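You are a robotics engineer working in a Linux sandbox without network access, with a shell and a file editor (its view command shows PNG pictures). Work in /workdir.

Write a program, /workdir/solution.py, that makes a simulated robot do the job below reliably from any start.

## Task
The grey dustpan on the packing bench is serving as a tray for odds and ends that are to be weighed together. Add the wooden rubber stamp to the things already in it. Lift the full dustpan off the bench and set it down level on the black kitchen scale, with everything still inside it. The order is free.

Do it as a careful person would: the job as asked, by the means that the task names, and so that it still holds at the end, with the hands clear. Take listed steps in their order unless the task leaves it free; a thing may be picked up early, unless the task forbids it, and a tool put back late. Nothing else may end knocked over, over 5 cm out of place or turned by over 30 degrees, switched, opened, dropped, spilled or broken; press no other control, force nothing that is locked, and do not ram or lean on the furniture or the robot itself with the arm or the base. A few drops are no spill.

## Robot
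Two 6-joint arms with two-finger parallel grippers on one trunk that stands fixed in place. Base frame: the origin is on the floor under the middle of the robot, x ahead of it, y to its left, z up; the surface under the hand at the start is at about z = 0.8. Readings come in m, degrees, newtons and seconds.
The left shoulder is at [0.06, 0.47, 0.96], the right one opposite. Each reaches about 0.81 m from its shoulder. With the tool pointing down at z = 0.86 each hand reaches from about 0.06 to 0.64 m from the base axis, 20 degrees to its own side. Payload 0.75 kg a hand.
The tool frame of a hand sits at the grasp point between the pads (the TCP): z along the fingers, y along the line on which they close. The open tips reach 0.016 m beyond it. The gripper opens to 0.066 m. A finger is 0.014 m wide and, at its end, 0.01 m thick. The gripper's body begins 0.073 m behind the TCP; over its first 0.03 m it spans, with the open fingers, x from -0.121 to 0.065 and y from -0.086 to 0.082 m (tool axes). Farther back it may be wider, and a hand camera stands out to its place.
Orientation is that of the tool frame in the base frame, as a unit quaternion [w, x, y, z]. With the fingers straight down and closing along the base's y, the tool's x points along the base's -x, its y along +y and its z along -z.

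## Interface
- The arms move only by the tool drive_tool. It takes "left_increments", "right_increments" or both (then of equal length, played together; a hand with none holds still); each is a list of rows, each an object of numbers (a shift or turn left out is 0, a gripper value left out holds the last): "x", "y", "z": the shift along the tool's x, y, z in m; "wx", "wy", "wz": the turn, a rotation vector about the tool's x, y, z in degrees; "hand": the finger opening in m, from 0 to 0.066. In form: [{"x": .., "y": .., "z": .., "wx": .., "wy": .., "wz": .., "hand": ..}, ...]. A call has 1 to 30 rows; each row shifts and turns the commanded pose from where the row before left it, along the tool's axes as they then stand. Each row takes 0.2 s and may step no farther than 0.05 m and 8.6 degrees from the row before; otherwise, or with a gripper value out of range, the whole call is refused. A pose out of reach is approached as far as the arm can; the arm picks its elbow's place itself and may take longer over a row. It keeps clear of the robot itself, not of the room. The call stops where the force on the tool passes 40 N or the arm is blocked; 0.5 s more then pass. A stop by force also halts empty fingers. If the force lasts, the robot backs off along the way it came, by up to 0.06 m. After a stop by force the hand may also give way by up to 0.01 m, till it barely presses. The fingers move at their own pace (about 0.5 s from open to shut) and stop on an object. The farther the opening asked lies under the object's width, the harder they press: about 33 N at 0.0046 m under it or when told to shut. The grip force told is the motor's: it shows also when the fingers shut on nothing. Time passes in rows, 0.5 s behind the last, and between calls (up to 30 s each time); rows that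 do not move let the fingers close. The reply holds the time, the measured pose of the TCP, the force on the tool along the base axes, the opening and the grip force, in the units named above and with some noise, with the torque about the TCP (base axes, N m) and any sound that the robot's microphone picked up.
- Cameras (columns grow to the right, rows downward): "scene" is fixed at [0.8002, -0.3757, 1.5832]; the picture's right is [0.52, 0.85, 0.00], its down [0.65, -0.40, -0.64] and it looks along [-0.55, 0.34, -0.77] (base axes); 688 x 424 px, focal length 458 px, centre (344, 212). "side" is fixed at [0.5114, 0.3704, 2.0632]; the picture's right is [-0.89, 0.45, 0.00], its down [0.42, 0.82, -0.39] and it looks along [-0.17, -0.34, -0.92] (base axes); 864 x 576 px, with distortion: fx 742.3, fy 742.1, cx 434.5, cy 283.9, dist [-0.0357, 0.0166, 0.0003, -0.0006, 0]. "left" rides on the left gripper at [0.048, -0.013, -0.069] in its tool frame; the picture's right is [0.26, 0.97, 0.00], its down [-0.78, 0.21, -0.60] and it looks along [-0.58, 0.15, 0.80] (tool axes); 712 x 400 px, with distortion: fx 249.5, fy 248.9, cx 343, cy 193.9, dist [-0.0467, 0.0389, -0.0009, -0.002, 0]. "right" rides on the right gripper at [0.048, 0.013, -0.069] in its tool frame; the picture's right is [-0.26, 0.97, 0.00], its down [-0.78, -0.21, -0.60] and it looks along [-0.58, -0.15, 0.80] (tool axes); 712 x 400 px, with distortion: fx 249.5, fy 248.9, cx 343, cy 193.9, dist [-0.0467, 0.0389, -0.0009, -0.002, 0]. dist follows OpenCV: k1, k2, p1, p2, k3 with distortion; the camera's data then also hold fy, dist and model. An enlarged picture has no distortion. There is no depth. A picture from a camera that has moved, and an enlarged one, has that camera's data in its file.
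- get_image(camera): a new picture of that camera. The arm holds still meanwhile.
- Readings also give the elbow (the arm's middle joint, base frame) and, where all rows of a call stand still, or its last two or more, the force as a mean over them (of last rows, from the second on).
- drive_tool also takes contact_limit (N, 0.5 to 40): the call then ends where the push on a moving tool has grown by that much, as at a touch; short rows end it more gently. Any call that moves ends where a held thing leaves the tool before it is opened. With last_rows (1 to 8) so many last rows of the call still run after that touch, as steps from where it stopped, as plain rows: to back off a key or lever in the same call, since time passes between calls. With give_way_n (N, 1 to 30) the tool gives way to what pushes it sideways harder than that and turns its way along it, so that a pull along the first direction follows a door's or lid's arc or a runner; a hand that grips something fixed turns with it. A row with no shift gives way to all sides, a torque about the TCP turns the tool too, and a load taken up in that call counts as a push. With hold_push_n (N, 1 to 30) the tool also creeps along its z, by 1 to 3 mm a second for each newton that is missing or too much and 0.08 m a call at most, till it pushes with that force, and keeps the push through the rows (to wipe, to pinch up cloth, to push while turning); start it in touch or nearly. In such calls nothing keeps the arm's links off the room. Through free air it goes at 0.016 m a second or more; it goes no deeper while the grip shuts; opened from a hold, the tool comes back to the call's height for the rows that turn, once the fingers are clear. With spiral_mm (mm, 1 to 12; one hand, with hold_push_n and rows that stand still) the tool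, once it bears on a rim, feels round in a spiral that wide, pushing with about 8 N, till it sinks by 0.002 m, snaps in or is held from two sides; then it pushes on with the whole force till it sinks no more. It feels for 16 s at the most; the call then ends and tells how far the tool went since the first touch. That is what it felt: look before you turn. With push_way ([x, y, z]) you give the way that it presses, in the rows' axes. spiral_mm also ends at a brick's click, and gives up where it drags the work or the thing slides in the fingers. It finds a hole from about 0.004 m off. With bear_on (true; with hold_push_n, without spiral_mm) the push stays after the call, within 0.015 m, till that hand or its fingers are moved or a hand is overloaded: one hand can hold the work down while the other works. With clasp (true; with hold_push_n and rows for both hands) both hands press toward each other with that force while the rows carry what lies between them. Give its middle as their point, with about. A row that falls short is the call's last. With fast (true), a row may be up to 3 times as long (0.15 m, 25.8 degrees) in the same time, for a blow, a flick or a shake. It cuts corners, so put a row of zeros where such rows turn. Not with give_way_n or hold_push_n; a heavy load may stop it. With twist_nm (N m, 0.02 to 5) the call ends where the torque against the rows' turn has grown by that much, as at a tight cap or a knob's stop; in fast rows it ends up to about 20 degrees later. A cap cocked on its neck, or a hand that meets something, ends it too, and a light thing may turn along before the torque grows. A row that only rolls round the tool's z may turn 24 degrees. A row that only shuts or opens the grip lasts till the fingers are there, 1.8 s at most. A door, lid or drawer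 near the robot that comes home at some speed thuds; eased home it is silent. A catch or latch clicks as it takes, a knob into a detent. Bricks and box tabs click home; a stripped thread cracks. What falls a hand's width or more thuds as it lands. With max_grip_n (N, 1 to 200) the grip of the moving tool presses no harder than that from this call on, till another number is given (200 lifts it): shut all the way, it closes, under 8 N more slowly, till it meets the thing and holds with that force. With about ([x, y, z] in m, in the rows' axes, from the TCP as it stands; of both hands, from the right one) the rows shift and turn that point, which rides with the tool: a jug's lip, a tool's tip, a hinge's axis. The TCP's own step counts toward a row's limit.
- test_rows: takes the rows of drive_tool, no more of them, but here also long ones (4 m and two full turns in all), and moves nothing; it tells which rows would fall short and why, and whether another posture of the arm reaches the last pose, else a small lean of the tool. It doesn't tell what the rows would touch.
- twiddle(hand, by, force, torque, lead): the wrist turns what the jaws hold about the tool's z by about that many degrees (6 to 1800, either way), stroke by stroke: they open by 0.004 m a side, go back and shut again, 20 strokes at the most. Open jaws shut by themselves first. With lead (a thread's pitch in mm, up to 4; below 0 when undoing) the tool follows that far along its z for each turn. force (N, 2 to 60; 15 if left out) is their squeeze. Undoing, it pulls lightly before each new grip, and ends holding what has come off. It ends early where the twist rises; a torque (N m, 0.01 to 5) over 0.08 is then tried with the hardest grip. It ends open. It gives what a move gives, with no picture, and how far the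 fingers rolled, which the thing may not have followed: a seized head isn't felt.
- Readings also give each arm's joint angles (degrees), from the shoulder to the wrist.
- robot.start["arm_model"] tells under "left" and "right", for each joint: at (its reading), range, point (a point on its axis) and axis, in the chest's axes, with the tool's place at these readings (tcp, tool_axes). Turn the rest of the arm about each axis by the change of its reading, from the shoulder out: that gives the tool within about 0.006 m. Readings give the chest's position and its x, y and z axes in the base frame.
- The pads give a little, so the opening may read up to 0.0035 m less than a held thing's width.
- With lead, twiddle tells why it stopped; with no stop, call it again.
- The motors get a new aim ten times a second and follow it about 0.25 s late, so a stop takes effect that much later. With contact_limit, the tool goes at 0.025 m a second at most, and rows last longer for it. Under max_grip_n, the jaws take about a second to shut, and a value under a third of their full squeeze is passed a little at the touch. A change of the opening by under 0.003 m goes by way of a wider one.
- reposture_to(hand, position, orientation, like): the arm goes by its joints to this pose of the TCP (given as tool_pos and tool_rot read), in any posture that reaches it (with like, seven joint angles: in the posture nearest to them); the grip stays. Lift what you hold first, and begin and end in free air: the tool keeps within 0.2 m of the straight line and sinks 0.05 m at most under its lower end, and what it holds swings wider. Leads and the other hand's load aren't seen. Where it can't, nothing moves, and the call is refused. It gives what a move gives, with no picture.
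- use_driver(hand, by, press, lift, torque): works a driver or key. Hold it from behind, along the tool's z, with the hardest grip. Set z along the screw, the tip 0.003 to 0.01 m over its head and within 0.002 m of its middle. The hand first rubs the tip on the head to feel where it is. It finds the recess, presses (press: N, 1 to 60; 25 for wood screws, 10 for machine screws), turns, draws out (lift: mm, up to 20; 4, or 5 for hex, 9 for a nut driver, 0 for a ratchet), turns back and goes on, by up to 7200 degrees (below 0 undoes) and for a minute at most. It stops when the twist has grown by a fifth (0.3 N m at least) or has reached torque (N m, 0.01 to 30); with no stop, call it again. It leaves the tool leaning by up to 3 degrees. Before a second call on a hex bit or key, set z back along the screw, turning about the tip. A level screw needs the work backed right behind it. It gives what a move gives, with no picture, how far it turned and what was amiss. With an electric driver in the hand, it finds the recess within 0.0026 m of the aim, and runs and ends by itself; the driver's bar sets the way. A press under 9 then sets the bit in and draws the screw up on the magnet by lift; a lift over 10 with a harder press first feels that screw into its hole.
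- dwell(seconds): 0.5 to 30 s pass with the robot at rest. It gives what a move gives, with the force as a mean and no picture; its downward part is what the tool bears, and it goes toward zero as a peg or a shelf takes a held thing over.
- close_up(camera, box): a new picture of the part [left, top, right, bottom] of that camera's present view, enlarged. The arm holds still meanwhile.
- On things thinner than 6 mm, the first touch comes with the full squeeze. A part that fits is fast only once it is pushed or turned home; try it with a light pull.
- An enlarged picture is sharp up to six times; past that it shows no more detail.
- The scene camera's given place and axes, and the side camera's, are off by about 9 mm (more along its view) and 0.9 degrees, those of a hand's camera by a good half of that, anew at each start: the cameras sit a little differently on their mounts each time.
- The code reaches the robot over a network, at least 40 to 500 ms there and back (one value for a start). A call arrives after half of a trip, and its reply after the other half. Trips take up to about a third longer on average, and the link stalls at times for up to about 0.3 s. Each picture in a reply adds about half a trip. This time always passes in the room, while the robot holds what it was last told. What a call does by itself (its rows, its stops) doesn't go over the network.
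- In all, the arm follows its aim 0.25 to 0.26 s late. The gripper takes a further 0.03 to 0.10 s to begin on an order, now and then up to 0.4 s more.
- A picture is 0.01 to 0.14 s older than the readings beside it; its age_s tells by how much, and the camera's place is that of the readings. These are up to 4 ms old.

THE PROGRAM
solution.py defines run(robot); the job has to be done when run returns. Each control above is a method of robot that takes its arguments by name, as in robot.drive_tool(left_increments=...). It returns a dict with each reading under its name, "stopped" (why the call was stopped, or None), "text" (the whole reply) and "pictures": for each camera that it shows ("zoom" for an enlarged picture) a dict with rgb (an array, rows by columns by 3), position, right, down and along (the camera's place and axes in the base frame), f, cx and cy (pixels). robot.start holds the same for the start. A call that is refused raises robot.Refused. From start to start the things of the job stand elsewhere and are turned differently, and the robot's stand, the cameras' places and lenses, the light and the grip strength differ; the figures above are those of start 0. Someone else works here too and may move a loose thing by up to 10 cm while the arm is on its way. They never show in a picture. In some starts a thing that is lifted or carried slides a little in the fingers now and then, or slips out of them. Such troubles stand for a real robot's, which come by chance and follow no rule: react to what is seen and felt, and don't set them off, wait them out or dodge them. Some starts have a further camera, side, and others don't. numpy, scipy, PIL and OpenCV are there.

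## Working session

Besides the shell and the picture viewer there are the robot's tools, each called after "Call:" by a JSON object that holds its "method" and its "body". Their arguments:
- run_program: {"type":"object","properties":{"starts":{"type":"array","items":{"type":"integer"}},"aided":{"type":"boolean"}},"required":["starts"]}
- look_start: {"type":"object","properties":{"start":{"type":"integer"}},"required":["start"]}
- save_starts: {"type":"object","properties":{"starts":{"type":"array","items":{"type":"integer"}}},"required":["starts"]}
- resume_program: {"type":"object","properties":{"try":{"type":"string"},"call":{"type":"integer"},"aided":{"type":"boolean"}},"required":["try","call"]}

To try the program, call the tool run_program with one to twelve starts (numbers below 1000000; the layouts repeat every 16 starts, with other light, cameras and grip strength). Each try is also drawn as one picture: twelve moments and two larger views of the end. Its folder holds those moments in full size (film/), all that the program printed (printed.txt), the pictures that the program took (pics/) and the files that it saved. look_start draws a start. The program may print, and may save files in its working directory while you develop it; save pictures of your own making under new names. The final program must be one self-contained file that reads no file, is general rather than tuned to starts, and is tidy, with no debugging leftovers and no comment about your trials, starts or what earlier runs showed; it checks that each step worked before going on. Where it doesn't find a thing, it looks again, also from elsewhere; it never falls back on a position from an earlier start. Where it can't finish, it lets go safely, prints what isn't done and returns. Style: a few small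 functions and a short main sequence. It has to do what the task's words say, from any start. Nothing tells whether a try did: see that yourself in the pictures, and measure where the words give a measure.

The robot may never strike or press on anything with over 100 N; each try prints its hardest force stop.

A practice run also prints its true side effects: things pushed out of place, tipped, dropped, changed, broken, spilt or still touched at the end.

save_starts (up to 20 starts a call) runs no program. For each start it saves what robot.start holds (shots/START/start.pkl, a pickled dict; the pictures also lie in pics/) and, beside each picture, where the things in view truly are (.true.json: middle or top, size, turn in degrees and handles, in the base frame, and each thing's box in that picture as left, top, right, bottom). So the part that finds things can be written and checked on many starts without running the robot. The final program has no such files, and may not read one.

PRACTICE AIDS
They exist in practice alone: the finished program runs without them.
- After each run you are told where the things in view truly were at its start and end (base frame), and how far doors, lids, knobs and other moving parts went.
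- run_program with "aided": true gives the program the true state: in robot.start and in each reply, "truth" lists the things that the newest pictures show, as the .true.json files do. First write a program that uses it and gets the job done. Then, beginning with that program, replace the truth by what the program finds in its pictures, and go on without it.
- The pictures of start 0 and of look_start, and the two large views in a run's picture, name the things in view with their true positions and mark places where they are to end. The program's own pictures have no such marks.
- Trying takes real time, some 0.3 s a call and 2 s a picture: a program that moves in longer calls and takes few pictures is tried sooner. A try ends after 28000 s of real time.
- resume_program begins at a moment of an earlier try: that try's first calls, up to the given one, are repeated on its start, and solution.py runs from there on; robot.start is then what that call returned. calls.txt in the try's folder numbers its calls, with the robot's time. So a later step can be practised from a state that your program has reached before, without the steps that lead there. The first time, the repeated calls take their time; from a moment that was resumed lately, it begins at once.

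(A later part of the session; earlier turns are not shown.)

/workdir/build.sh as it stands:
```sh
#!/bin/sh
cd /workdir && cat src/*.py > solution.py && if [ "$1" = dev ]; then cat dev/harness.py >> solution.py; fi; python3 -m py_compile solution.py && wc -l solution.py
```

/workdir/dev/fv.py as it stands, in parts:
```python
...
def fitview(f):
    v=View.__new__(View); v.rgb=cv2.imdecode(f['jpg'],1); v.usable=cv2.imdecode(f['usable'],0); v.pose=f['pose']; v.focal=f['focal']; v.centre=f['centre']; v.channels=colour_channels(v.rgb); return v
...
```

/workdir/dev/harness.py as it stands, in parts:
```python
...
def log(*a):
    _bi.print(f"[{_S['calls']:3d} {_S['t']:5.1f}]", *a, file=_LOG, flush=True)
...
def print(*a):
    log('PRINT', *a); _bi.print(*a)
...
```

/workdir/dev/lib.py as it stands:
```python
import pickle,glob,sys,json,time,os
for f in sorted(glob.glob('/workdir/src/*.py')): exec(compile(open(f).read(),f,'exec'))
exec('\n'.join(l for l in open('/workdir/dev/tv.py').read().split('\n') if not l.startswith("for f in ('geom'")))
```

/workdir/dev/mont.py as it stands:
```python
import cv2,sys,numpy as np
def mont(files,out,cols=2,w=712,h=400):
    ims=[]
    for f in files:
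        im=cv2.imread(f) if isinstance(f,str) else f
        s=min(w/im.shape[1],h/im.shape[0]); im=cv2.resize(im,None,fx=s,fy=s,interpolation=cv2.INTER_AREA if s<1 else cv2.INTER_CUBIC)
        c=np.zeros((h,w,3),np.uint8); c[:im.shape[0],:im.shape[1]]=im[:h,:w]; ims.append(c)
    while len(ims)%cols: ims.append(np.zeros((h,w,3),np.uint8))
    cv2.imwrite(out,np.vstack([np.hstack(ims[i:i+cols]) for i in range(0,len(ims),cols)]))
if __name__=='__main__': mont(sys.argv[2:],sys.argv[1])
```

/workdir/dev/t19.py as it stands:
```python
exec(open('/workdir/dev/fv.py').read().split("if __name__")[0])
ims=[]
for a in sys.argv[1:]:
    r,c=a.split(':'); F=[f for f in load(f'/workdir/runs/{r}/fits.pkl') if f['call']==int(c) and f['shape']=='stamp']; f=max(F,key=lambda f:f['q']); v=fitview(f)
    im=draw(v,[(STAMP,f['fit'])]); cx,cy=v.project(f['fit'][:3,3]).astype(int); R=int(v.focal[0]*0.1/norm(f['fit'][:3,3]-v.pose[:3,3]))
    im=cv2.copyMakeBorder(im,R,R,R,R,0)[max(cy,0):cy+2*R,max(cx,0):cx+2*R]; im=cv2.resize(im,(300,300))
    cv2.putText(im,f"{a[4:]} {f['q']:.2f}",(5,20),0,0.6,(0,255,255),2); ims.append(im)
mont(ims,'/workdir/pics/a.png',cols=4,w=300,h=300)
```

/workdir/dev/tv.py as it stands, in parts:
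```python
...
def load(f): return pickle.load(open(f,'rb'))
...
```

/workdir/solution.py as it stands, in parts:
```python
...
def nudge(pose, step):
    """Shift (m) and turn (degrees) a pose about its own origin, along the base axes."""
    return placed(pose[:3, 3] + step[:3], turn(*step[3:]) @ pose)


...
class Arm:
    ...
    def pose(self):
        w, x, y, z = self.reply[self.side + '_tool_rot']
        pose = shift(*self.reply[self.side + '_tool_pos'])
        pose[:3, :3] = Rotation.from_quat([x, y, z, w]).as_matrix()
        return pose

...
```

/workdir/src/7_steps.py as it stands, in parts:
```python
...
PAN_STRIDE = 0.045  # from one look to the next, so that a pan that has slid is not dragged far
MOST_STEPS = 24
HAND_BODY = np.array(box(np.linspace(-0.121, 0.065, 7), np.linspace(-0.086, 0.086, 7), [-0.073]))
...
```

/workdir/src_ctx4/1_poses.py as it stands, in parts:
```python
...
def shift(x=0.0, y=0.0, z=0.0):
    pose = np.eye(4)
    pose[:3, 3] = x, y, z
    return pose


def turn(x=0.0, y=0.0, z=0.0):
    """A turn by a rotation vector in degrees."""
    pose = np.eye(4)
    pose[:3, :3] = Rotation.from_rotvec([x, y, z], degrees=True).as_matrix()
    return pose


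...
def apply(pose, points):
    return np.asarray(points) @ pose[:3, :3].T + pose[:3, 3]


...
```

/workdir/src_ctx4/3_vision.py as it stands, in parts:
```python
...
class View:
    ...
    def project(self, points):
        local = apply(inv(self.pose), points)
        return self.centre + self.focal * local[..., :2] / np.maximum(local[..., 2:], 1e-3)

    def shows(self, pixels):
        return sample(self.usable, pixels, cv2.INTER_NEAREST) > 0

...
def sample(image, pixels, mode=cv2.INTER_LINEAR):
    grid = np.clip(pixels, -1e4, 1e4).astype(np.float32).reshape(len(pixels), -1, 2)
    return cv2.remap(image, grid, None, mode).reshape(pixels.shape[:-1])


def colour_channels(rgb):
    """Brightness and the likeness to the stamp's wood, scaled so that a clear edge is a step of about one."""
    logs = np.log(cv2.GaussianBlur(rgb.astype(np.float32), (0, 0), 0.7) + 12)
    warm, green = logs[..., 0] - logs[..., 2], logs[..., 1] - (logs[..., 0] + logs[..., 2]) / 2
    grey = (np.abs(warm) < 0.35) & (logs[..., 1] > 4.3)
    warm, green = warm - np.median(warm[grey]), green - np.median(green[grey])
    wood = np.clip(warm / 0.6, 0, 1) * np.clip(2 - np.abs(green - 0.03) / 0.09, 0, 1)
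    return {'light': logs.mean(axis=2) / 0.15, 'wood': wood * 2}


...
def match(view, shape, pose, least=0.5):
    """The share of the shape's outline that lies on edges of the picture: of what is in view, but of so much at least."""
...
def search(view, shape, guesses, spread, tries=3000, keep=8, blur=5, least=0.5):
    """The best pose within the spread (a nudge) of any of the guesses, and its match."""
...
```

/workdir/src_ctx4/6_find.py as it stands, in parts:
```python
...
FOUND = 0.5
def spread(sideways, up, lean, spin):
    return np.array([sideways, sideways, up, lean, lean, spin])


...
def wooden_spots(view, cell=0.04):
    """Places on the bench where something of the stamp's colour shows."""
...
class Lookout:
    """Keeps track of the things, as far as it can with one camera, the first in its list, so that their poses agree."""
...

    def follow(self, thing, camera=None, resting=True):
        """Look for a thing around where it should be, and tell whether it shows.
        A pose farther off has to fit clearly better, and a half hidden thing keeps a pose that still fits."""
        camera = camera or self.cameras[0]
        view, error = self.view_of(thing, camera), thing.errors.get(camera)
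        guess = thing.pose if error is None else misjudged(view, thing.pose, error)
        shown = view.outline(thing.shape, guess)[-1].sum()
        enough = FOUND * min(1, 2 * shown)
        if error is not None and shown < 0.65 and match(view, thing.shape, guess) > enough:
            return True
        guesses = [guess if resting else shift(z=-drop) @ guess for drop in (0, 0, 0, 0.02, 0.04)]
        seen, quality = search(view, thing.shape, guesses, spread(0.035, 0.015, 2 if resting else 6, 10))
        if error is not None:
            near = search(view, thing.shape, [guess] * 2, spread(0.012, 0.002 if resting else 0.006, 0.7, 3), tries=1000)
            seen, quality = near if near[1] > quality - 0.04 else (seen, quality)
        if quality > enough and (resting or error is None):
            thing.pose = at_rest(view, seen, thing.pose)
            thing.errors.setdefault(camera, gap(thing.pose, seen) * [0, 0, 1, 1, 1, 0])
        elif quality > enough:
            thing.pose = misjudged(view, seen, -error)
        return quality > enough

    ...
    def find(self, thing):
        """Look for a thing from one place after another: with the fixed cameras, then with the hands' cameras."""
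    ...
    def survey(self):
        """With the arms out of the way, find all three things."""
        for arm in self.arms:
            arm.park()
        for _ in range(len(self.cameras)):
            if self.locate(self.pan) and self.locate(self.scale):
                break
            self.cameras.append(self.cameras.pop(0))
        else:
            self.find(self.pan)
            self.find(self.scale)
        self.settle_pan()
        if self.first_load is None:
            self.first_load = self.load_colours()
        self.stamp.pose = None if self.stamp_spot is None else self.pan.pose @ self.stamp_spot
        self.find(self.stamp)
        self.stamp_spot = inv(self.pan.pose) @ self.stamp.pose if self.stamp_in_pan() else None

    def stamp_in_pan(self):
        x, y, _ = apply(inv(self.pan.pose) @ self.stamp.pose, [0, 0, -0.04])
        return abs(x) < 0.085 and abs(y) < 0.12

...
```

View /workdir/pics/a.png

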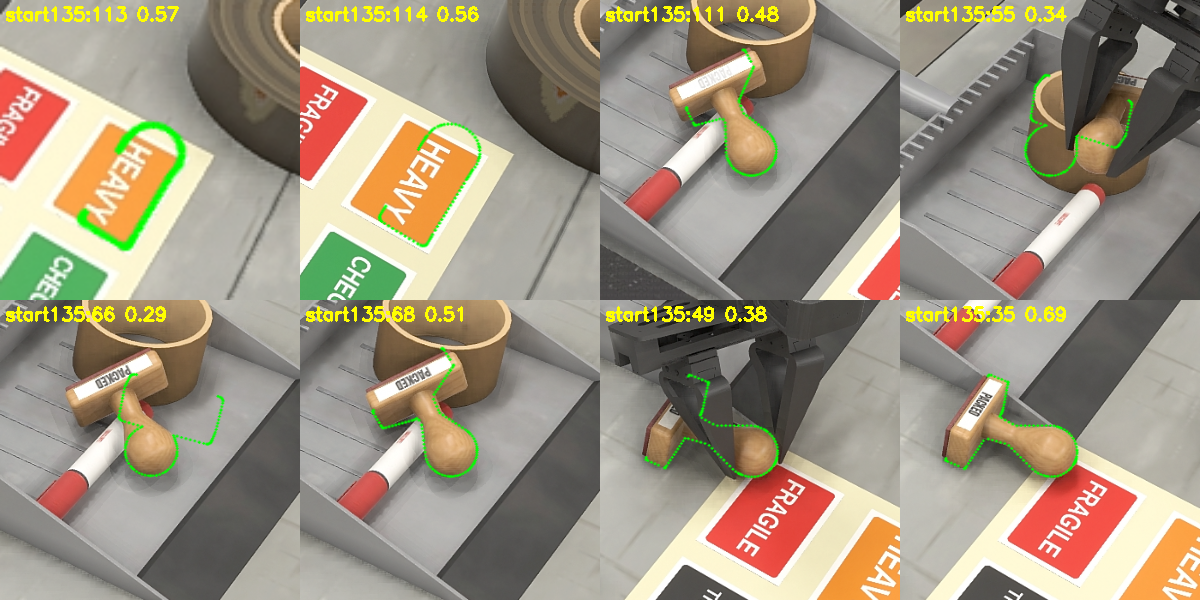

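```bash
cd /workdir && cat dev/tv.py | head -60; cat dev/fv.py; grep -h "fit stamp s" runs/01[3-6]*/log.txt | grep -E "h\[[0-9.-]+, [0-9.-]+, 0.8(6[3-7]|8[7-9]|9[01])\]" | grep -E " d\[" | sed -E 's/.*q=([0-9.]+).*/\1/' | sort -n | awk '{a[NR]=$1} END{print NR; for(i=1;i<=40;i++) printf "%s ",a[i]; print "... median",a[int(NR/2)]}'
```

```text
import pickle,glob,sys,json,time
for f in ('geom','vision','models'): exec(open(f'/workdir/dev/{f}.py').read())
sys.path.insert(0,'/workdir/dev')
from mont import mont
np.set_printoptions(precision=4,suppress=True,linewidth=200)
def load(f): return pickle.load(open(f,'rb'))
def tool(r,h):
    q=r[h+'_tool_rot']; T=shift(*r[h+'_tool_pos']); T[:3,:3]=Rotation.from_quat([*q[1:],q[0]]).as_matrix(); return T
def draw(view,items,scale=1):
    im=(255*(view.rgb[:,:,::-1]/255.)**0.8).astype(np.uint8); im=cv2.resize(im,None,fx=scale,fy=scale,interpolation=cv2.INTER_CUBIC)
    for (shape,pose),col in zip(items,[(0,255,0),(0,0,255),(255,0,0),(255,0,255),(0,255,255)]):
        if pose is None: continue
        for p in view.outline(shape,pose)[1]: cv2.circle(im,tuple(np.round(((p+.5)*scale-.5)*8).astype(int)),8,col,-1,cv2.LINE_AA,3)
    return im
def true_poses(things):
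    out={}
    for t in things:
        if t['name']=='dustpan' and 'top' in t: out['pan']=shift(*t['top'][:2],t['top'][2]-0.005)@turn(z=t['yaw'])
        if t['name']=='kitchen scale': out['scale']=shift(*t['centre'][:2],0.8)@turn(z=t['yaw'])
        if t['name']=='rubber stamp': out['stamp']=shift(*t['handles'][0])@turn(z=t['yaw'])
    return out
def shot_truth(s):
    return true_poses([t for f in glob.glob(f'/workdir/shots/{s}/pics/*.true.json') for t in json.load(open(f))['things']])
def mount(h):
    st=load('/workdir/shots/0/start.pkl'); return inv(tool(st,h))@View(st['pictures'][h]).pose
MOUNT={h:mount(h) for h in('left','right')}
def handview(f):
    r=load(f); h=list(r['pictures'])[0]; v=View(r['pictures'][h]); return v,v.pose@inv(MOUNT[h]),h
exec(open('/workdir/dev/lib.py').read())
SH=dict(pan=PAN,scale=SCALE,stamp=STAMP,display=CONTROLS)
def fitview(f):
    v=View.__new__(View); v.rgb=cv2.imdecode(f['jpg'],1); v.usable=cv2.imdecode(f['usable'],0); v.pose=f['pose']; v.focal=f['focal']; v.centre=f['centre']; v.channels=colour_channels(v.rgb); return v
if __name__=='__main__':
    F=load(f'/workdir/runs/{sys.argv[1]}/fits.pkl'); calls=[int(c) for c in sys.argv[2:]]
    ims=[]
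    for c in calls:
        f=[f for f in F if f['call']==c][-1]; v=fitview(f)
        im=draw(v,[(SH.get(f['shape'],FINGERS),f['fit'])]); im[v.usable==0]=im[v.usable==0]//2+np.array([60,0,0],np.uint8)
        cv2.putText(im,f"{c} {f['shape']} {f['q']:.2f}",(5,25),0,0.8,(0,255,255),2); ims.append(im)
    n=2 if len(ims)<=4 else 3
    mont(ims,'/workdir/pics/a.png',cols=n,w=1424//n,h=800//n)
255
0.17 0.18 0.24 0.26 0.32 0.33 0.34 0.38 0.43 0.44 0.52 0.53 0.53 0.54 0.54 0.55 0.55 0.56 0.56 0.56 0.56 0.56 0.56 0.56 0.57 0.57 0.57 0.57 0.57 0.57 0.57 0.57 0.58 0.58 0.58 0.58 0.58 0.59 0.60 0.60 ... median 0.67
```

```bash
cd /workdir && for d in runs/01[3-6]*; do grep "fit stamp s" $d/log.txt | grep -E "h\[[0-9.-]+, [0-9.-]+, 0.8(6[3-7]|8[7-9]|9[01])\]" | grep -E " d\[" | grep -E "q=0\.([0-4]|5[0-4])" | sed -E "s/^\[ *([0-9]+).*q=([0-9.]+).*/${d##*/}:\1 \2/"; done | tr '\n' ' '; cat > dev/t22.py <<'E'
exec(open('/workdir/dev/fv.py').read().split("if __name__")[0])
def logs_of(rgb):
    logs = np.log(cv2.GaussianBlur(rgb.astype(np.float32), (0, 0), 0.7) + 12)
    warm, green = logs[..., 0] - logs[..., 2], logs[..., 1] - (logs[..., 0] + logs[..., 2]) / 2
    grey = (np.abs(warm) < 0.35) & (logs[..., 1] > 4.3)
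    return warm - np.median(warm[grey]), green - np.median(green[grey]), logs.mean(axis=2)-np.median(logs.mean(axis=2)[grey])
out={'stamp':[],'label':[],'core':[]}
for r in sorted(glob.glob('/workdir/runs/01[4-6]*')):
    F=load(r+'/fits.pkl')
    for f in F:
        if f['shape']=='stamp' and f['q']>0.6 and f['fit'] is not None and abs(f['fit'][2,3]-0.86)<0.03:
            v=fitview(f); w,g,l=logs_of(v.rgb)
            pts=np.random.default_rng(0).normal(size=(200,3)); pts=pts/norm(pts,axis=1,keepdims=True)*0.0125
            px=v.project(apply(f['fit'],pts)); ok=v.shows(px)
            if ok.mean()<0.9: continue
            W=sample(w,px); G=sample(g,px); Lg=sample(l,px)
            out['stamp'].append((f['tag'] in('left','right'),*np.percentile(W,[10,50,90]),np.median(G),np.median(Lg)))
a=np.array(out['stamp'])
for h in (0,1): print('hand' if h else 'fixed',(a[:,0]==h).sum(),'\n',np.percentile(a[a[:,0]==h,1:],[0,5,50,95,100],axis=0).round(2))
L=[]
for s in range(60):
    st=load(f'/workdir/shots/{s}/start.pkl')
    for c in ('scene','side'):
        if c not in st['pictures']: continue
        w,g,l=logs_of(np.asarray(st['pictures'][c]['rgb']))
        for t in json.load(open(glob.glob(f'/workdir/shots/{s}/pics/*{c}.true.json')[0]))['things']:
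            if t['name']=='heavy label':
                b=[int(x) for x in t['box']]; W=w[b[1]:b[3],b[0]:b[2]]
                if W.size>20: m=W>np.percentile(W,75); L.append((np.median(W[m]),np.median(g[b[1]:b[3],b[0]:b[2]][m]),np.median(l[b[1]:b[3],b[0]:b[2]][m])))
print('label',np.percentile(L,[0,5,25,50,95,100],axis=0).round(2))
E
python3 dev/t22.py
```

```text
013_start15:107 0.38 013_start15:107 0.33 013_start15:144 0.44 013_start15:144 0.32 013_start15:180 0.43 013_start15:180 0.34 013_start15:218 0.26 013_start15:218 0.24 014_start103:174 0.54 014_start103:174 0.53 014_start107:145 0.54 014_start15:46 0.53 015_start25:78 0.18 015_start25:78 0.17 016_start121:40 0.52 fixed 204 
 [[ 0.14  0.58  0.66  0.03 -0.5 ]
 [ 0.48  0.59  0.67  0.04 -0.25]
 [ 0.53  0.64  0.69  0.05 -0.08]
 [ 0.57  0.66  0.71  0.07  0.1 ]
 [ 0.58  0.77  0.83  0.08  0.22]]
hand 97 
 [[ 0.33  0.55  0.57  0.03 -0.69]
 [ 0.41  0.6   0.63  0.03 -0.62]
 [ 0.48  0.62  0.66  0.04 -0.43]
 [ 0.56  0.65  0.69  0.06 -0.23]
 [ 0.56  0.66  0.7   0.09 -0.11]]Traceback (most recent call last):
  File "/workdir/dev/t22.py", line 28, in <module>
    b=[int(x) for x in t['box']]; W=w[b[1]:b[3],b[0]:b[2]]
                       ~^^^^^^^
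KeyError: 'box'
```

```bash
cd /workdir && python3 -c "
import json,glob
print([t for t in json.load(open(glob.glob('shots/0/pics/*scene.true.json')[0]))['things'] if 'label' in t['name']][:2])"; python3 dev/t19.py 013_start15:107 013_start15:144 013_start15:218 014_start103:174 014_start107:145 014_start15:46 015_start25:78 016_start121:40
```

```text
[{'name': 'fragile label', 'centre': [0.548, -0.047, 0.801], 'size': [0.09, 0.055, 0.0], 'yaw': -90.0, 'tilt': 0, 'foot_top_z': [0.8, 0.801], 'box': [397, 301, 452, 347]}, {'name': 'label backing sheet', 'centre': [0.585, -0.1, 0.8], 'size': [0.22, 0.15, 0.0], 'yaw': -90.0, 'tilt': 0, 'foot_top_z': [0.8, 0.8], 'box': [340, 294, 488, 424]}]
```

View /workdir/pics/a.png

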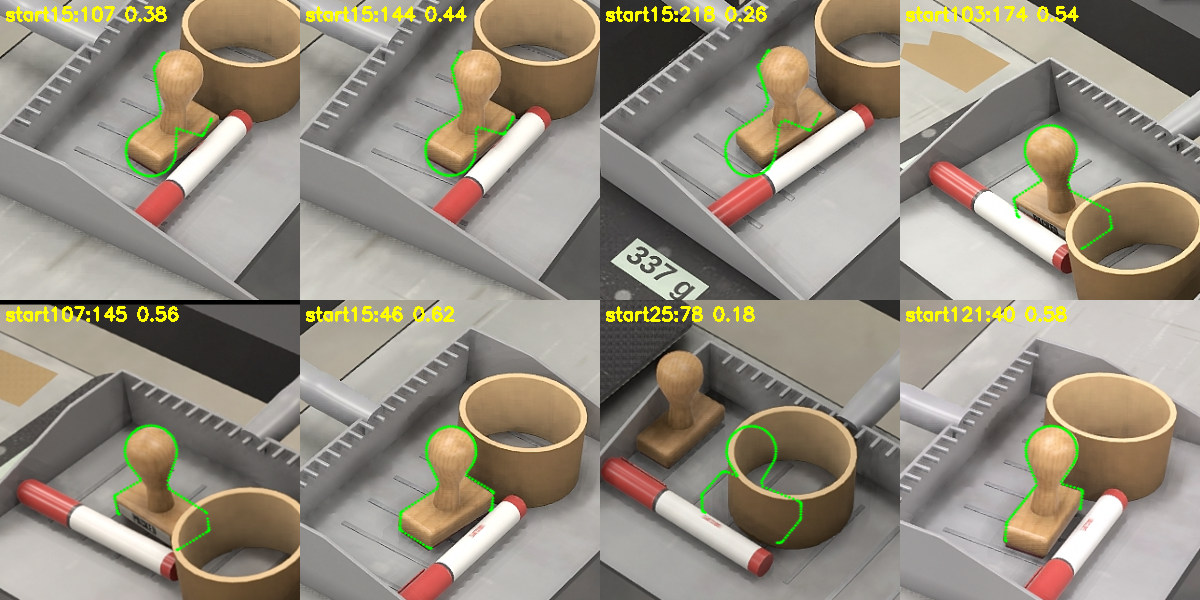

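```bash
cd /workdir && sed -i "s/if t\['name'\]=='heavy label':/if t['name']=='heavy label' and 'box' in t:/" dev/t22.py && python3 dev/t22.py | tail -7; for d in 018_start130 018_start132; do grep "fit stamp" runs/$d/log.txt | awk 'NR>9' | grep -E "q=0\.(4[5-9]|[5-9])" | sed -E 's/ +/ /g; s/ [0-9.]+s.*//' | cut -c1-100 | sort -t= -k2 -r | head -14; echo; done
```

```text
 [ 0.56  0.66  0.7   0.09 -0.11]]
label [[-0.03 -0.02 -0.23]
 [ 0.86  0.07 -0.17]
 [ 1.02  0.09 -0.11]
 [ 1.12  0.1  -0.07]
 [ 1.31  0.15  0.12]
 [ 1.34  0.2   0.45]]
[ 71 174.8] fit stamp side q=0.45 (325 -583 866 | -8.3 -4.9 108.4)

[120 356.2] fit stamp right q=0.65 (670 7 797 | -77.4 -124.0 -101.2)
[165 505.0] fit stamp right q=0.53 (332 -495 803 | 92.1 85.0 -35.0)
[ 40 99.8] fit stamp right q=0.49 (327 -493 806 | 94.7 85.0 -37.6)
[ 48 122.5] fit stamp right q=0.47 (658 6 805 | 27.1 111.4 129.8)
[ 76 212.2] fit stamp right q=0.47 (325 -489 817 | 94.6 83.8 -37.7)
[112 333.3] fit stamp right q=0.46 (327 -489 811 | 93.4 88.9 -33.1)
[218 668.9] fit stamp right q=0.46 (317 -456 856 | -18.3 -2.6 89.6)
[194 586.2] fit stamp left q=0.45 (657 66 792 | -12.3 108.8 23.6)
[267 829.3] fit stamp left q=0.45 (646 21 809 | 73.4 19.4 1.2)
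```

```bash
cd /workdir && python3 - <<'E'
p='src/3_vision.py'; s=open(p).read()
s=s.replace("wood = np.clip(warm / 0.6, 0, 1) * np.clip(","wood = np.interp(warm, (0, 0.6, 0.85, 1.05), (0, 1, 1, 0)) * np.clip(")
s=s.replace("'wood': wood * 2}","'wood': 2 * wood.astype(np.float32)}")
open(p,'w').write(s)
E
cat > dev/t23.py <<'E'
exec(open('/workdir/dev/fv.py').read().split("if __name__")[0])
d=[]
for r in sorted(glob.glob('/workdir/runs/01[468]*')):
    F=[f for f in load(r+'/fits.pkl') if f['shape']=='stamp' and f['q']>0.45 and f['fit'] is not None]
    for f in F[:40]:
        q=match(fitview(f),STAMP,f['fit']); d.append(q-f['q'])
        if q-f['q']<-0.04: print(r[-12:],f['call'],f['tag'],round(f['q'],2),round(q,2),f['fit'][:3,3].round(2))
print(len(d),np.percentile(d,[1,5,50,95,99]))
F=load('/workdir/runs/018_start135/fits.pkl')
for f in F:
    if f['call'] in (112,118,124) and f['shape']=='stamp': print(f['call'],[s[:2].round(2).tolist() for s in wooden_spots(fitview(f))])
E
python3 dev/t23.py;  f(){ grep -v "fit other" runs/$1/log.txt | grep -E "plan|FAULT|PRINT|STOPPED|grip 0 |touch|fit stamp" | sed -E 's/ +/ /g; s/ z\[[^]]*\]//; s/ [0-9.]+s TRUE/ T/' | cut -c1-150; }; f 018_start136 | sed -n 10,62p
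```

```text
018_start135 114 scene 0.56 0.51 [ 0.62 -0.02  0.82]
018_start135 120 scene 0.56 0.51 [ 0.62 -0.02  0.81]
018_start135 125 scene 0.56 0.5 [ 0.62 -0.02  0.82]
018_start135 131 scene 0.55 0.5 [ 0.62 -0.02  0.82]
018_start135 136 scene 0.55 0.5 [ 0.62 -0.02  0.82]
472 [-0.0311 -0.      0.      0.      0.0141]
112 [[0.27, -0.54], [0.27, -0.51], [0.29, -0.54], [0.29, -0.51], [0.31, 0.06], [0.3, 0.1], [0.31, 0.22], [0.35, -0.02], [0.33, 0.03], [0.34, 0.06], [0.34, 0.1], [0.34, 0.13], [0.34, 0.19], [0.34, 0.22], [0.38, -0.02], [0.38, 0.02], [0.38, 0.06], [0.37, 0.1], [0.41, -0.05], [0.41, -0.03], [0.62, -0.06]]
118 [[0.27, -0.54], [0.27, -0.51], [0.29, -0.54], [0.29, -0.51], [0.31, 0.06], [0.3, 0.1], [0.31, 0.22], [0.35, -0.02], [0.33, 0.03], [0.34, 0.06], [0.34, 0.1], [0.34, 0.13], [0.34, 0.19], [0.34, 0.22], [0.38, -0.02], [0.38, 0.02], [0.38, 0.06], [0.37, 0.1], [0.41, -0.05], [0.41, -0.03], [0.62, -0.06]]
124 [[0.27, -0.54], [0.27, -0.51], [0.29, -0.54], [0.29, -0.51], [0.31, 0.06], [0.3, 0.1], [0.31, 0.22], [0.35, -0.02], [0.33, 0.03], [0.34, 0.06], [0.34, 0.1], [0.34, 0.13], [0.34, 0.19], [0.34, 0.22], [0.38, -0.02], [0.38, 0.02], [0.38, 0.06], [0.37, 0.1], [0.41, -0.05], [0.41, -0.03], [0.62, -0.06]]
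[ 29 75.0] FAULT drop 2
[ 31 77.4] PRINT Looking again, since the stamp slipped out of the fingers.
[ 38 86.0] fit stamp scene q=0.62 (612 -138 809 | 87.7 29.2 24.3) T yaw -145.0 tilt 90 h[0.607, -0.143, 0.816]
[ 39 86.0] fit stamp scene q=0.61 (612 -142 804 | 86.6 26.8 29.0) d[ 1 2 1 -3 0 2] T yaw -145.0 tilt 90 h[0.607, -0.143, 0.816]
[ 39 86.0] fit stamp scene q=0.60 (611 -142 804 | 88.3 25.9 29.5) d[ 1 2 1 -1 -1 1] T yaw -145.0 tilt 90 h[0.607, -0.143, 0.816]
[ 40 86.0] plan right tool (615 -128 823 | -5.9 -44.7 -14.2) -> (347 -64 823 | 5.9 -44.7 14.2) place (347 -64 816 | 79.2 50.7 50.7) 1.4s
[ 45 113.5] fit stamp right q=0.49 (613 -150 805 | 75.2 20.8 28.9) d[ -2 -22 -12 -10 -9 -2] T yaw -145.0 tilt 90 h[0.607, -0.143, 0.816]
[ 51 123.2] fit stamp right q=0.43 (609 -149 810 | 76.7 20.2 26.6) d[-4 1 5 1 1 -2] T yaw -145.0 tilt 90 h[0.605, -0.143, 0.816]
[ 51 123.2] PRINT Looking again, since the stamp is not where it was seen.
[ 56 132.6] fit stamp scene q=0.60 (606 -136 810 | 87.9 28.6 25.2) T yaw -145.0 tilt 90 h[0.601, -0.143, 0.816]
[ 57 132.6] fit stamp scene q=0.61 (604 -143 803 | 86.6 26.9 29.0) d[ 1 1 0 -3 0 1] T yaw -145.0 tilt 90 h[0.601, -0.143, 0.816]
[ 57 132.6] fit stamp scene q=0.59 (604 -142 804 | 88.3 26.0 29.7) d[ 1 2 1 -1 -1 1] T yaw -145.0 tilt 90 h[0.601, -0.143, 0.816]
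[ 58 132.6] plan right tool (609 -128 823 | -5.9 -44.7 -14.2) -> (347 -64 823 | 5.9 -44.7 14.2) place (347 -64 816 | 79.2 50.9 50.9) 1.0s
[ 63 157.3] fit stamp right q=0.48 (607 -151 805 | 90.7 19.8 31.2) d[ -2 -23 -11 5 -6 -3] T yaw -145.0 tilt 90 h[0.601, -0.143, 0.816]
[ 70 167.4] fit stamp right q=0.58 (604 -146 810 | 89.1 20.9 28.1) d[-3 4 5 -2 2 -1] T yaw -144.0 tilt 90 h[0.599, -0.14, 0.816]
[ 73 173.1] fit stamp right q=0.56 (602 -145 811 | 89.4 21.9 29.5) d[-2 1 1 0 0 1] T yaw -144.0 tilt 90 h[0.599, -0.14, 0.816]
[ 82 186.4] right grip 0 moved=[ 1.5 -4.7 -0.2 -1.3 0.4 0.3] w=0.0316 g=26.2 F=[8.5, 9.2, 26.3]
[ 83 186.4] fit stamp scene q=0.42 (616 -137 812 | 85.6 30.2 33.4) d[12 6 9 -2 -1 5] T yaw -139.0 tilt 89 h[0.61, -0.147, 0.816]
[ 83 186.4] fit stamp scene q=0.38 (614 -145 804 | 87.3 31.0 34.2) d[10 -2 1 -1 0 6] T yaw -139.0 tilt 89 h[0.61, -0.147, 0.816]
[ 90 198.6] fit stamp scene q=0.49 (359 -61 892 | 80.3 50.3 56.5) d[24 18 17 1 -1 3] T yaw -108.0 tilt 88 h[0.349, -0.079, 0.888]
[ 90 198.6] fit stamp scene q=0.44 (346 -78 877 | 81.4 49.9 53.4) d[12 1 2 0 1 1] T yaw -108.0 tilt 88 h[0.349, -0.079, 0.888]
[ 94 210.3] after touch TRUE yaw -107.0 tilt 89 h[0.349, -0.077, 0.816]
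[ 96 215.6] after touch TRUE yaw -107.0 tilt 89 h[0.35, -0.077, 0.816]
[ 96 215.6] right touch moved=[ 1.1 1.5 -14.2 0.3 -0.5 0.1] w=0.0313 g=24.2 F=[-2.7, -3.4, 9.8] 
[103 225.8] fit stamp scene q=0.68 (322 -73 802 | 79.0 52.9 54.0) d[-15 5 -1 -2 1 3] T yaw -110.0 tilt 89 h[0.325, -0.075, 0.816]
[103 225.8] fit stamp scene q=0.68 (323 -72 803 | 79.6 52.1 54.9) d[-14 6 0 -1 0 3] T yaw -110.0 tilt 89 h[0.325, -0.075, 0.816]
[104 225.8] plan left tool (334 -58 823 | -6.5 -24.4 -29.5) -> (455 106 827 | -16.3 -21.3 -73.7) place (455 106 820 | 88.6 18.6 18.6) 0.7s
[109 244.3] fit stamp left q=0.68 (327 -90 815 | 74.0 46.1 56.7) d[ -6 -32 -2 0 -8 -2] T yaw -110.0 tilt 89 h[0.325, -0.075, 0.816]
[111 249.0] fit stamp left q=0.69 (325 -87 816 | 73.2 48.1 53.5) d[-2 3 1 -3 2 -1] T yaw -110.0 tilt 89 h[0.325, -0.075, 0.816]
[113 253.5] fit stamp left q=0.68 (323 -87 817 | 73.2 47.7 52.8) d[-2 0 1 0 0 -1] T yaw -110.0 tilt 89 h[0.325, -0.075, 0.816]
[116 260.7] left grip 0 moved=[ 0.7 -1.3 0.4 -0.3 -0.2 -0.2] w=0.0297 g=25.9 F=[-6.0, 16.9, 1.4]
[117 260.7] fit stamp scene q=0.30 (326 -66 807 | 79.9 52.4 56.1) d[4 5 4 0 0 1] T yaw -109.0 tilt 89 h[0.325, -0.074, 0.816]
[117 260.7] fit stamp scene q=0.29 (324 -70 804 | 79.8 52.5 56.1) d[1 2 1 0 0 1] T yaw -109.0 tilt 89 h[0.325, -0.074, 0.816]
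[125 273.6] fit stamp scene q=0.40 (453 100 899 | 85.0 19.7 20.8) d[ 7 6 20 -6 0 2] T yaw -155.0 tilt 85 h[0.447, 0.086, 0.901]
[125 273.6] fit stamp scene q=0.32 (440 88 880 | 90.6 18.1 20.3) d[-7 -6 1 0 0 1] T yaw -155.0 tilt 85 h[0.447, 0.086, 0.901]
[128 284.9] after touch TRUE yaw -153.0 tilt 92 h[0.449, 0.084, 0.834]
[130 290.2] after touch TRUE yaw -153.0 tilt 93 h[0.449, 0.084, 0.833]
[130 290.2] left touch moved=[ 0.3 -1.1 -11.1 -0.3 -0.1 0.2] w=0.0297 g=26.2 F=[-0.2, 1.2, 8.4] 
[137 299.5] fit stamp scene q=0.50 (452 97 815 | 85.9 24.2 29.3) d[ 5 1 8 -3 -3 11] T yaw -151.0 tilt 105 h[0.448, 0.084, 0.819]
[137 299.5] fit stamp scene q=0.42 (447 91 807 | 90.5 22.6 25.0) d[ 0 -5 0 0 0 7] T yaw -151.0 tilt 105 h[0.448, 0.084, 0.819]
[138 299.5] fit stamp scene q=0.57 (453 98 818 | 85.5 25.2 28.6) T yaw -151.0 tilt 105 h[0.448, 0.084, 0.819]
[139 299.5] fit stamp scene q=0.50 (452 97 815 | 85.9 24.5 29.1) d[ 8 10 12 -3 -2 0] T yaw -151.0 tilt 105 h[0.448, 0.084, 0.819]
[139 299.5] fit stamp scene q=0.43 (445 88 802 | 88.9 27.2 30.2) d[ 1 0 -1 0 0 2] T yaw -151.0 tilt 105 h[0.448, 0.084, 0.819]
[139 299.5] fit stamp scene q=0.36 (318 -465 822 | 36.1 -109.1 -103.2) T yaw -151.0 tilt 105 h[0.448, 0.084, 0.819]
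[140 299.5] fit stamp side q=0.51 (455 89 812 | 90.0 17.7 14.4) T yaw -151.0 tilt 105 h[0.448, 0.084, 0.819]
[141 299.5] fit stamp side q=0.46 (458 85 790 | 89.0 16.4 13.8) d[ 4 -5 -27 0 2 -1] T yaw -151.0 tilt 105 h[0.448, 0.084, 0.819]
[141 299.5] fit stamp side q=0.49 (613 -67 862 | -5.7 -1.0 88.0) T yaw -151.0 tilt 105 h[0.448, 0.084, 0.819]
[144 342.6] fit stamp right q=0.18 (452 150 822 | -104.4 62.2 50.5) T yaw -151.0 tilt 105 h[0.448, 0.084, 0.819]
[148 351.8] fit stamp left q=0.29 (475 196 808 | 76.6 13.9 17.9) T yaw -151.0 tilt 105 h[0.448, 0.084, 0.819]
[152 363.3] fit stamp right q=0.44 (600 -49 814 | 25.6 112.6 114.8) T yaw -151.0 tilt 105 h[0.448, 0.084, 0.819]
[156 380.9] fit stamp left q=0.60 (478 78 810 | 97.6 25.3 6.8) T yaw -151.0 tilt 105 h[0.448, 0.084, 0.819]
[157 393.1] plan left tool (326 193 825 | -11.7 -11.8 -89.2) -> (306 59 825 | -11.8 -11.8 -89.5) place (386 19 800 | 0.0 0.0 -0.0) 0.0s
[170 417.5] left grip 0 moved=[ 0.1 -0.7 0.2 -0.2 -0. -0.1] w=0.0029 g=26.0 F=[-0.2, 1.9, 5.8]
```

```bash
cd /workdir && cat > dev/t24.py <<'E'
exec(open('/workdir/dev/fv.py').read().split("if __name__")[0])
U=[];Ly=[]
for r in sorted(glob.glob('/workdir/runs/01[3-6]*')):
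    F=[f for f in load(r+'/fits.pkl') if f['shape']=='pan' and f['q']>0.55 and f['call']<8 and f['focal'][0]>700]
    if not F: continue
    f=F[-1]; v=fitview(f); pan=f['fit']
    for spot in ([-0.012,-0.025],[-0.02,0.0],[0.05,0.0]):
        g=pan@shift(*spot,0.065)@turn(z=90); U.append(search(v,STAMP,[g]*5,spread(0.035,0.015,2,10))[1])
    g=pan@shift(0.02,-0.03,0.02)@turn(z=np.random.uniform(0,360))@turn(x=90); Ly.append(search(v,STAMP,[g]*5,spread(0.035,0.015,2,10))[1])
print(len(U),np.percentile(U,[50,90,97,100]),np.percentile(Ly,[50,90,97,100]))
E
time python3 dev/t24.py
```

```text
114 [0.1962 0.2723 0.291  0.3131] [0.1947 0.2511 0.2632 0.2648]
real	2m30.296s
user	2m21.999s
sys	0m7.513s
```

```bash
cd /workdir && python3 - <<'E'
p='src/6_find.py'; s=open(p).read()
s=s.replace("def follow(self, thing, camera=None, resting=True):","def follow(self, thing, camera=None, resting=True, needed=FOUND):")
s=s.replace("enough = FOUND * min(1, 2 * shown)","enough = needed * min(1, 2 * shown)")
s=s.replace("""        self.stamp.pose = None if self.stamp_spot is None else self.pan.pose @ self.stamp_spot
        self.find(self.stamp)
        self.stamp_spot = inv(self.pan.pose) @ self.stamp.pose if self.stamp_in_pan() else None
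""","""        self.trace_stamp()

    def trace_stamp(self):
        \"\"\"Find the stamp, first where it was put. There less of its outline has to show, as it may adjoin things of its colour.\"\"\"
        self.stamp.pose = None if self.stamp_spot is None else self.pan.pose @ self.stamp_spot
        if self.stamp.pose is None or not self.follow(self.stamp, needed=0.4):
            self.find(self.stamp)
        self.stamp_spot = inv(self.pan.pose) @ self.stamp.pose if self.stamp_in_pan() else None
""")
open(p,'w').write(s)
E
cat > dev/fault_move.py <<'E'


# ---- DEV fault: the believed place of a thing is wrong by up to 10 cm, as if it had been moved
_F = dict(done=set())
def _off(thing, key, lookout, angles=(0, 360)):
    if key in _F['done']: return
    _F['done'].add(key)
    rng = np.random.default_rng(int(abs(lookout.pan.pose[0, 3]) * 1e6) % 9973)
    a, r = np.radians(rng.uniform(*angles)), rng.uniform(0.04, 0.10)
    thing.pose = nudge(thing.pose, np.array([r * np.cos(a), r * np.sin(a), 0, 0, 0, rng.uniform(-10, 10)]))
    log('FAULT', key, round(r * np.cos(a), 3), round(r * np.sin(a), 3))
_LK = []
_li = Lookout.__init__
def _li2(self, *a): _li(self, *a); _LK.append(self)
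Lookout.__init__ = _li2
_take = take
def take(arm, thing, *a, **k):
    L = _LK[0]
    _off(thing, thing.name + ' before take', L, (110, 250) if thing.name == 'stamp' else (70, 290))
    _take(arm, thing, *a, **k)
    if thing.name == 'stamp': _off(L.pan, 'pan under stamp', L, (120, 290))
    elif arm.side == 'right': _off(L.scale, 'scale', L)
E
./build.sh dev && cat dev/fault_move.py >> solution.py && sed -i 's/^MOST_STEPS = 24/MOST_STEPS = 10/' solution.py
```

```text
1024 solution.py
```

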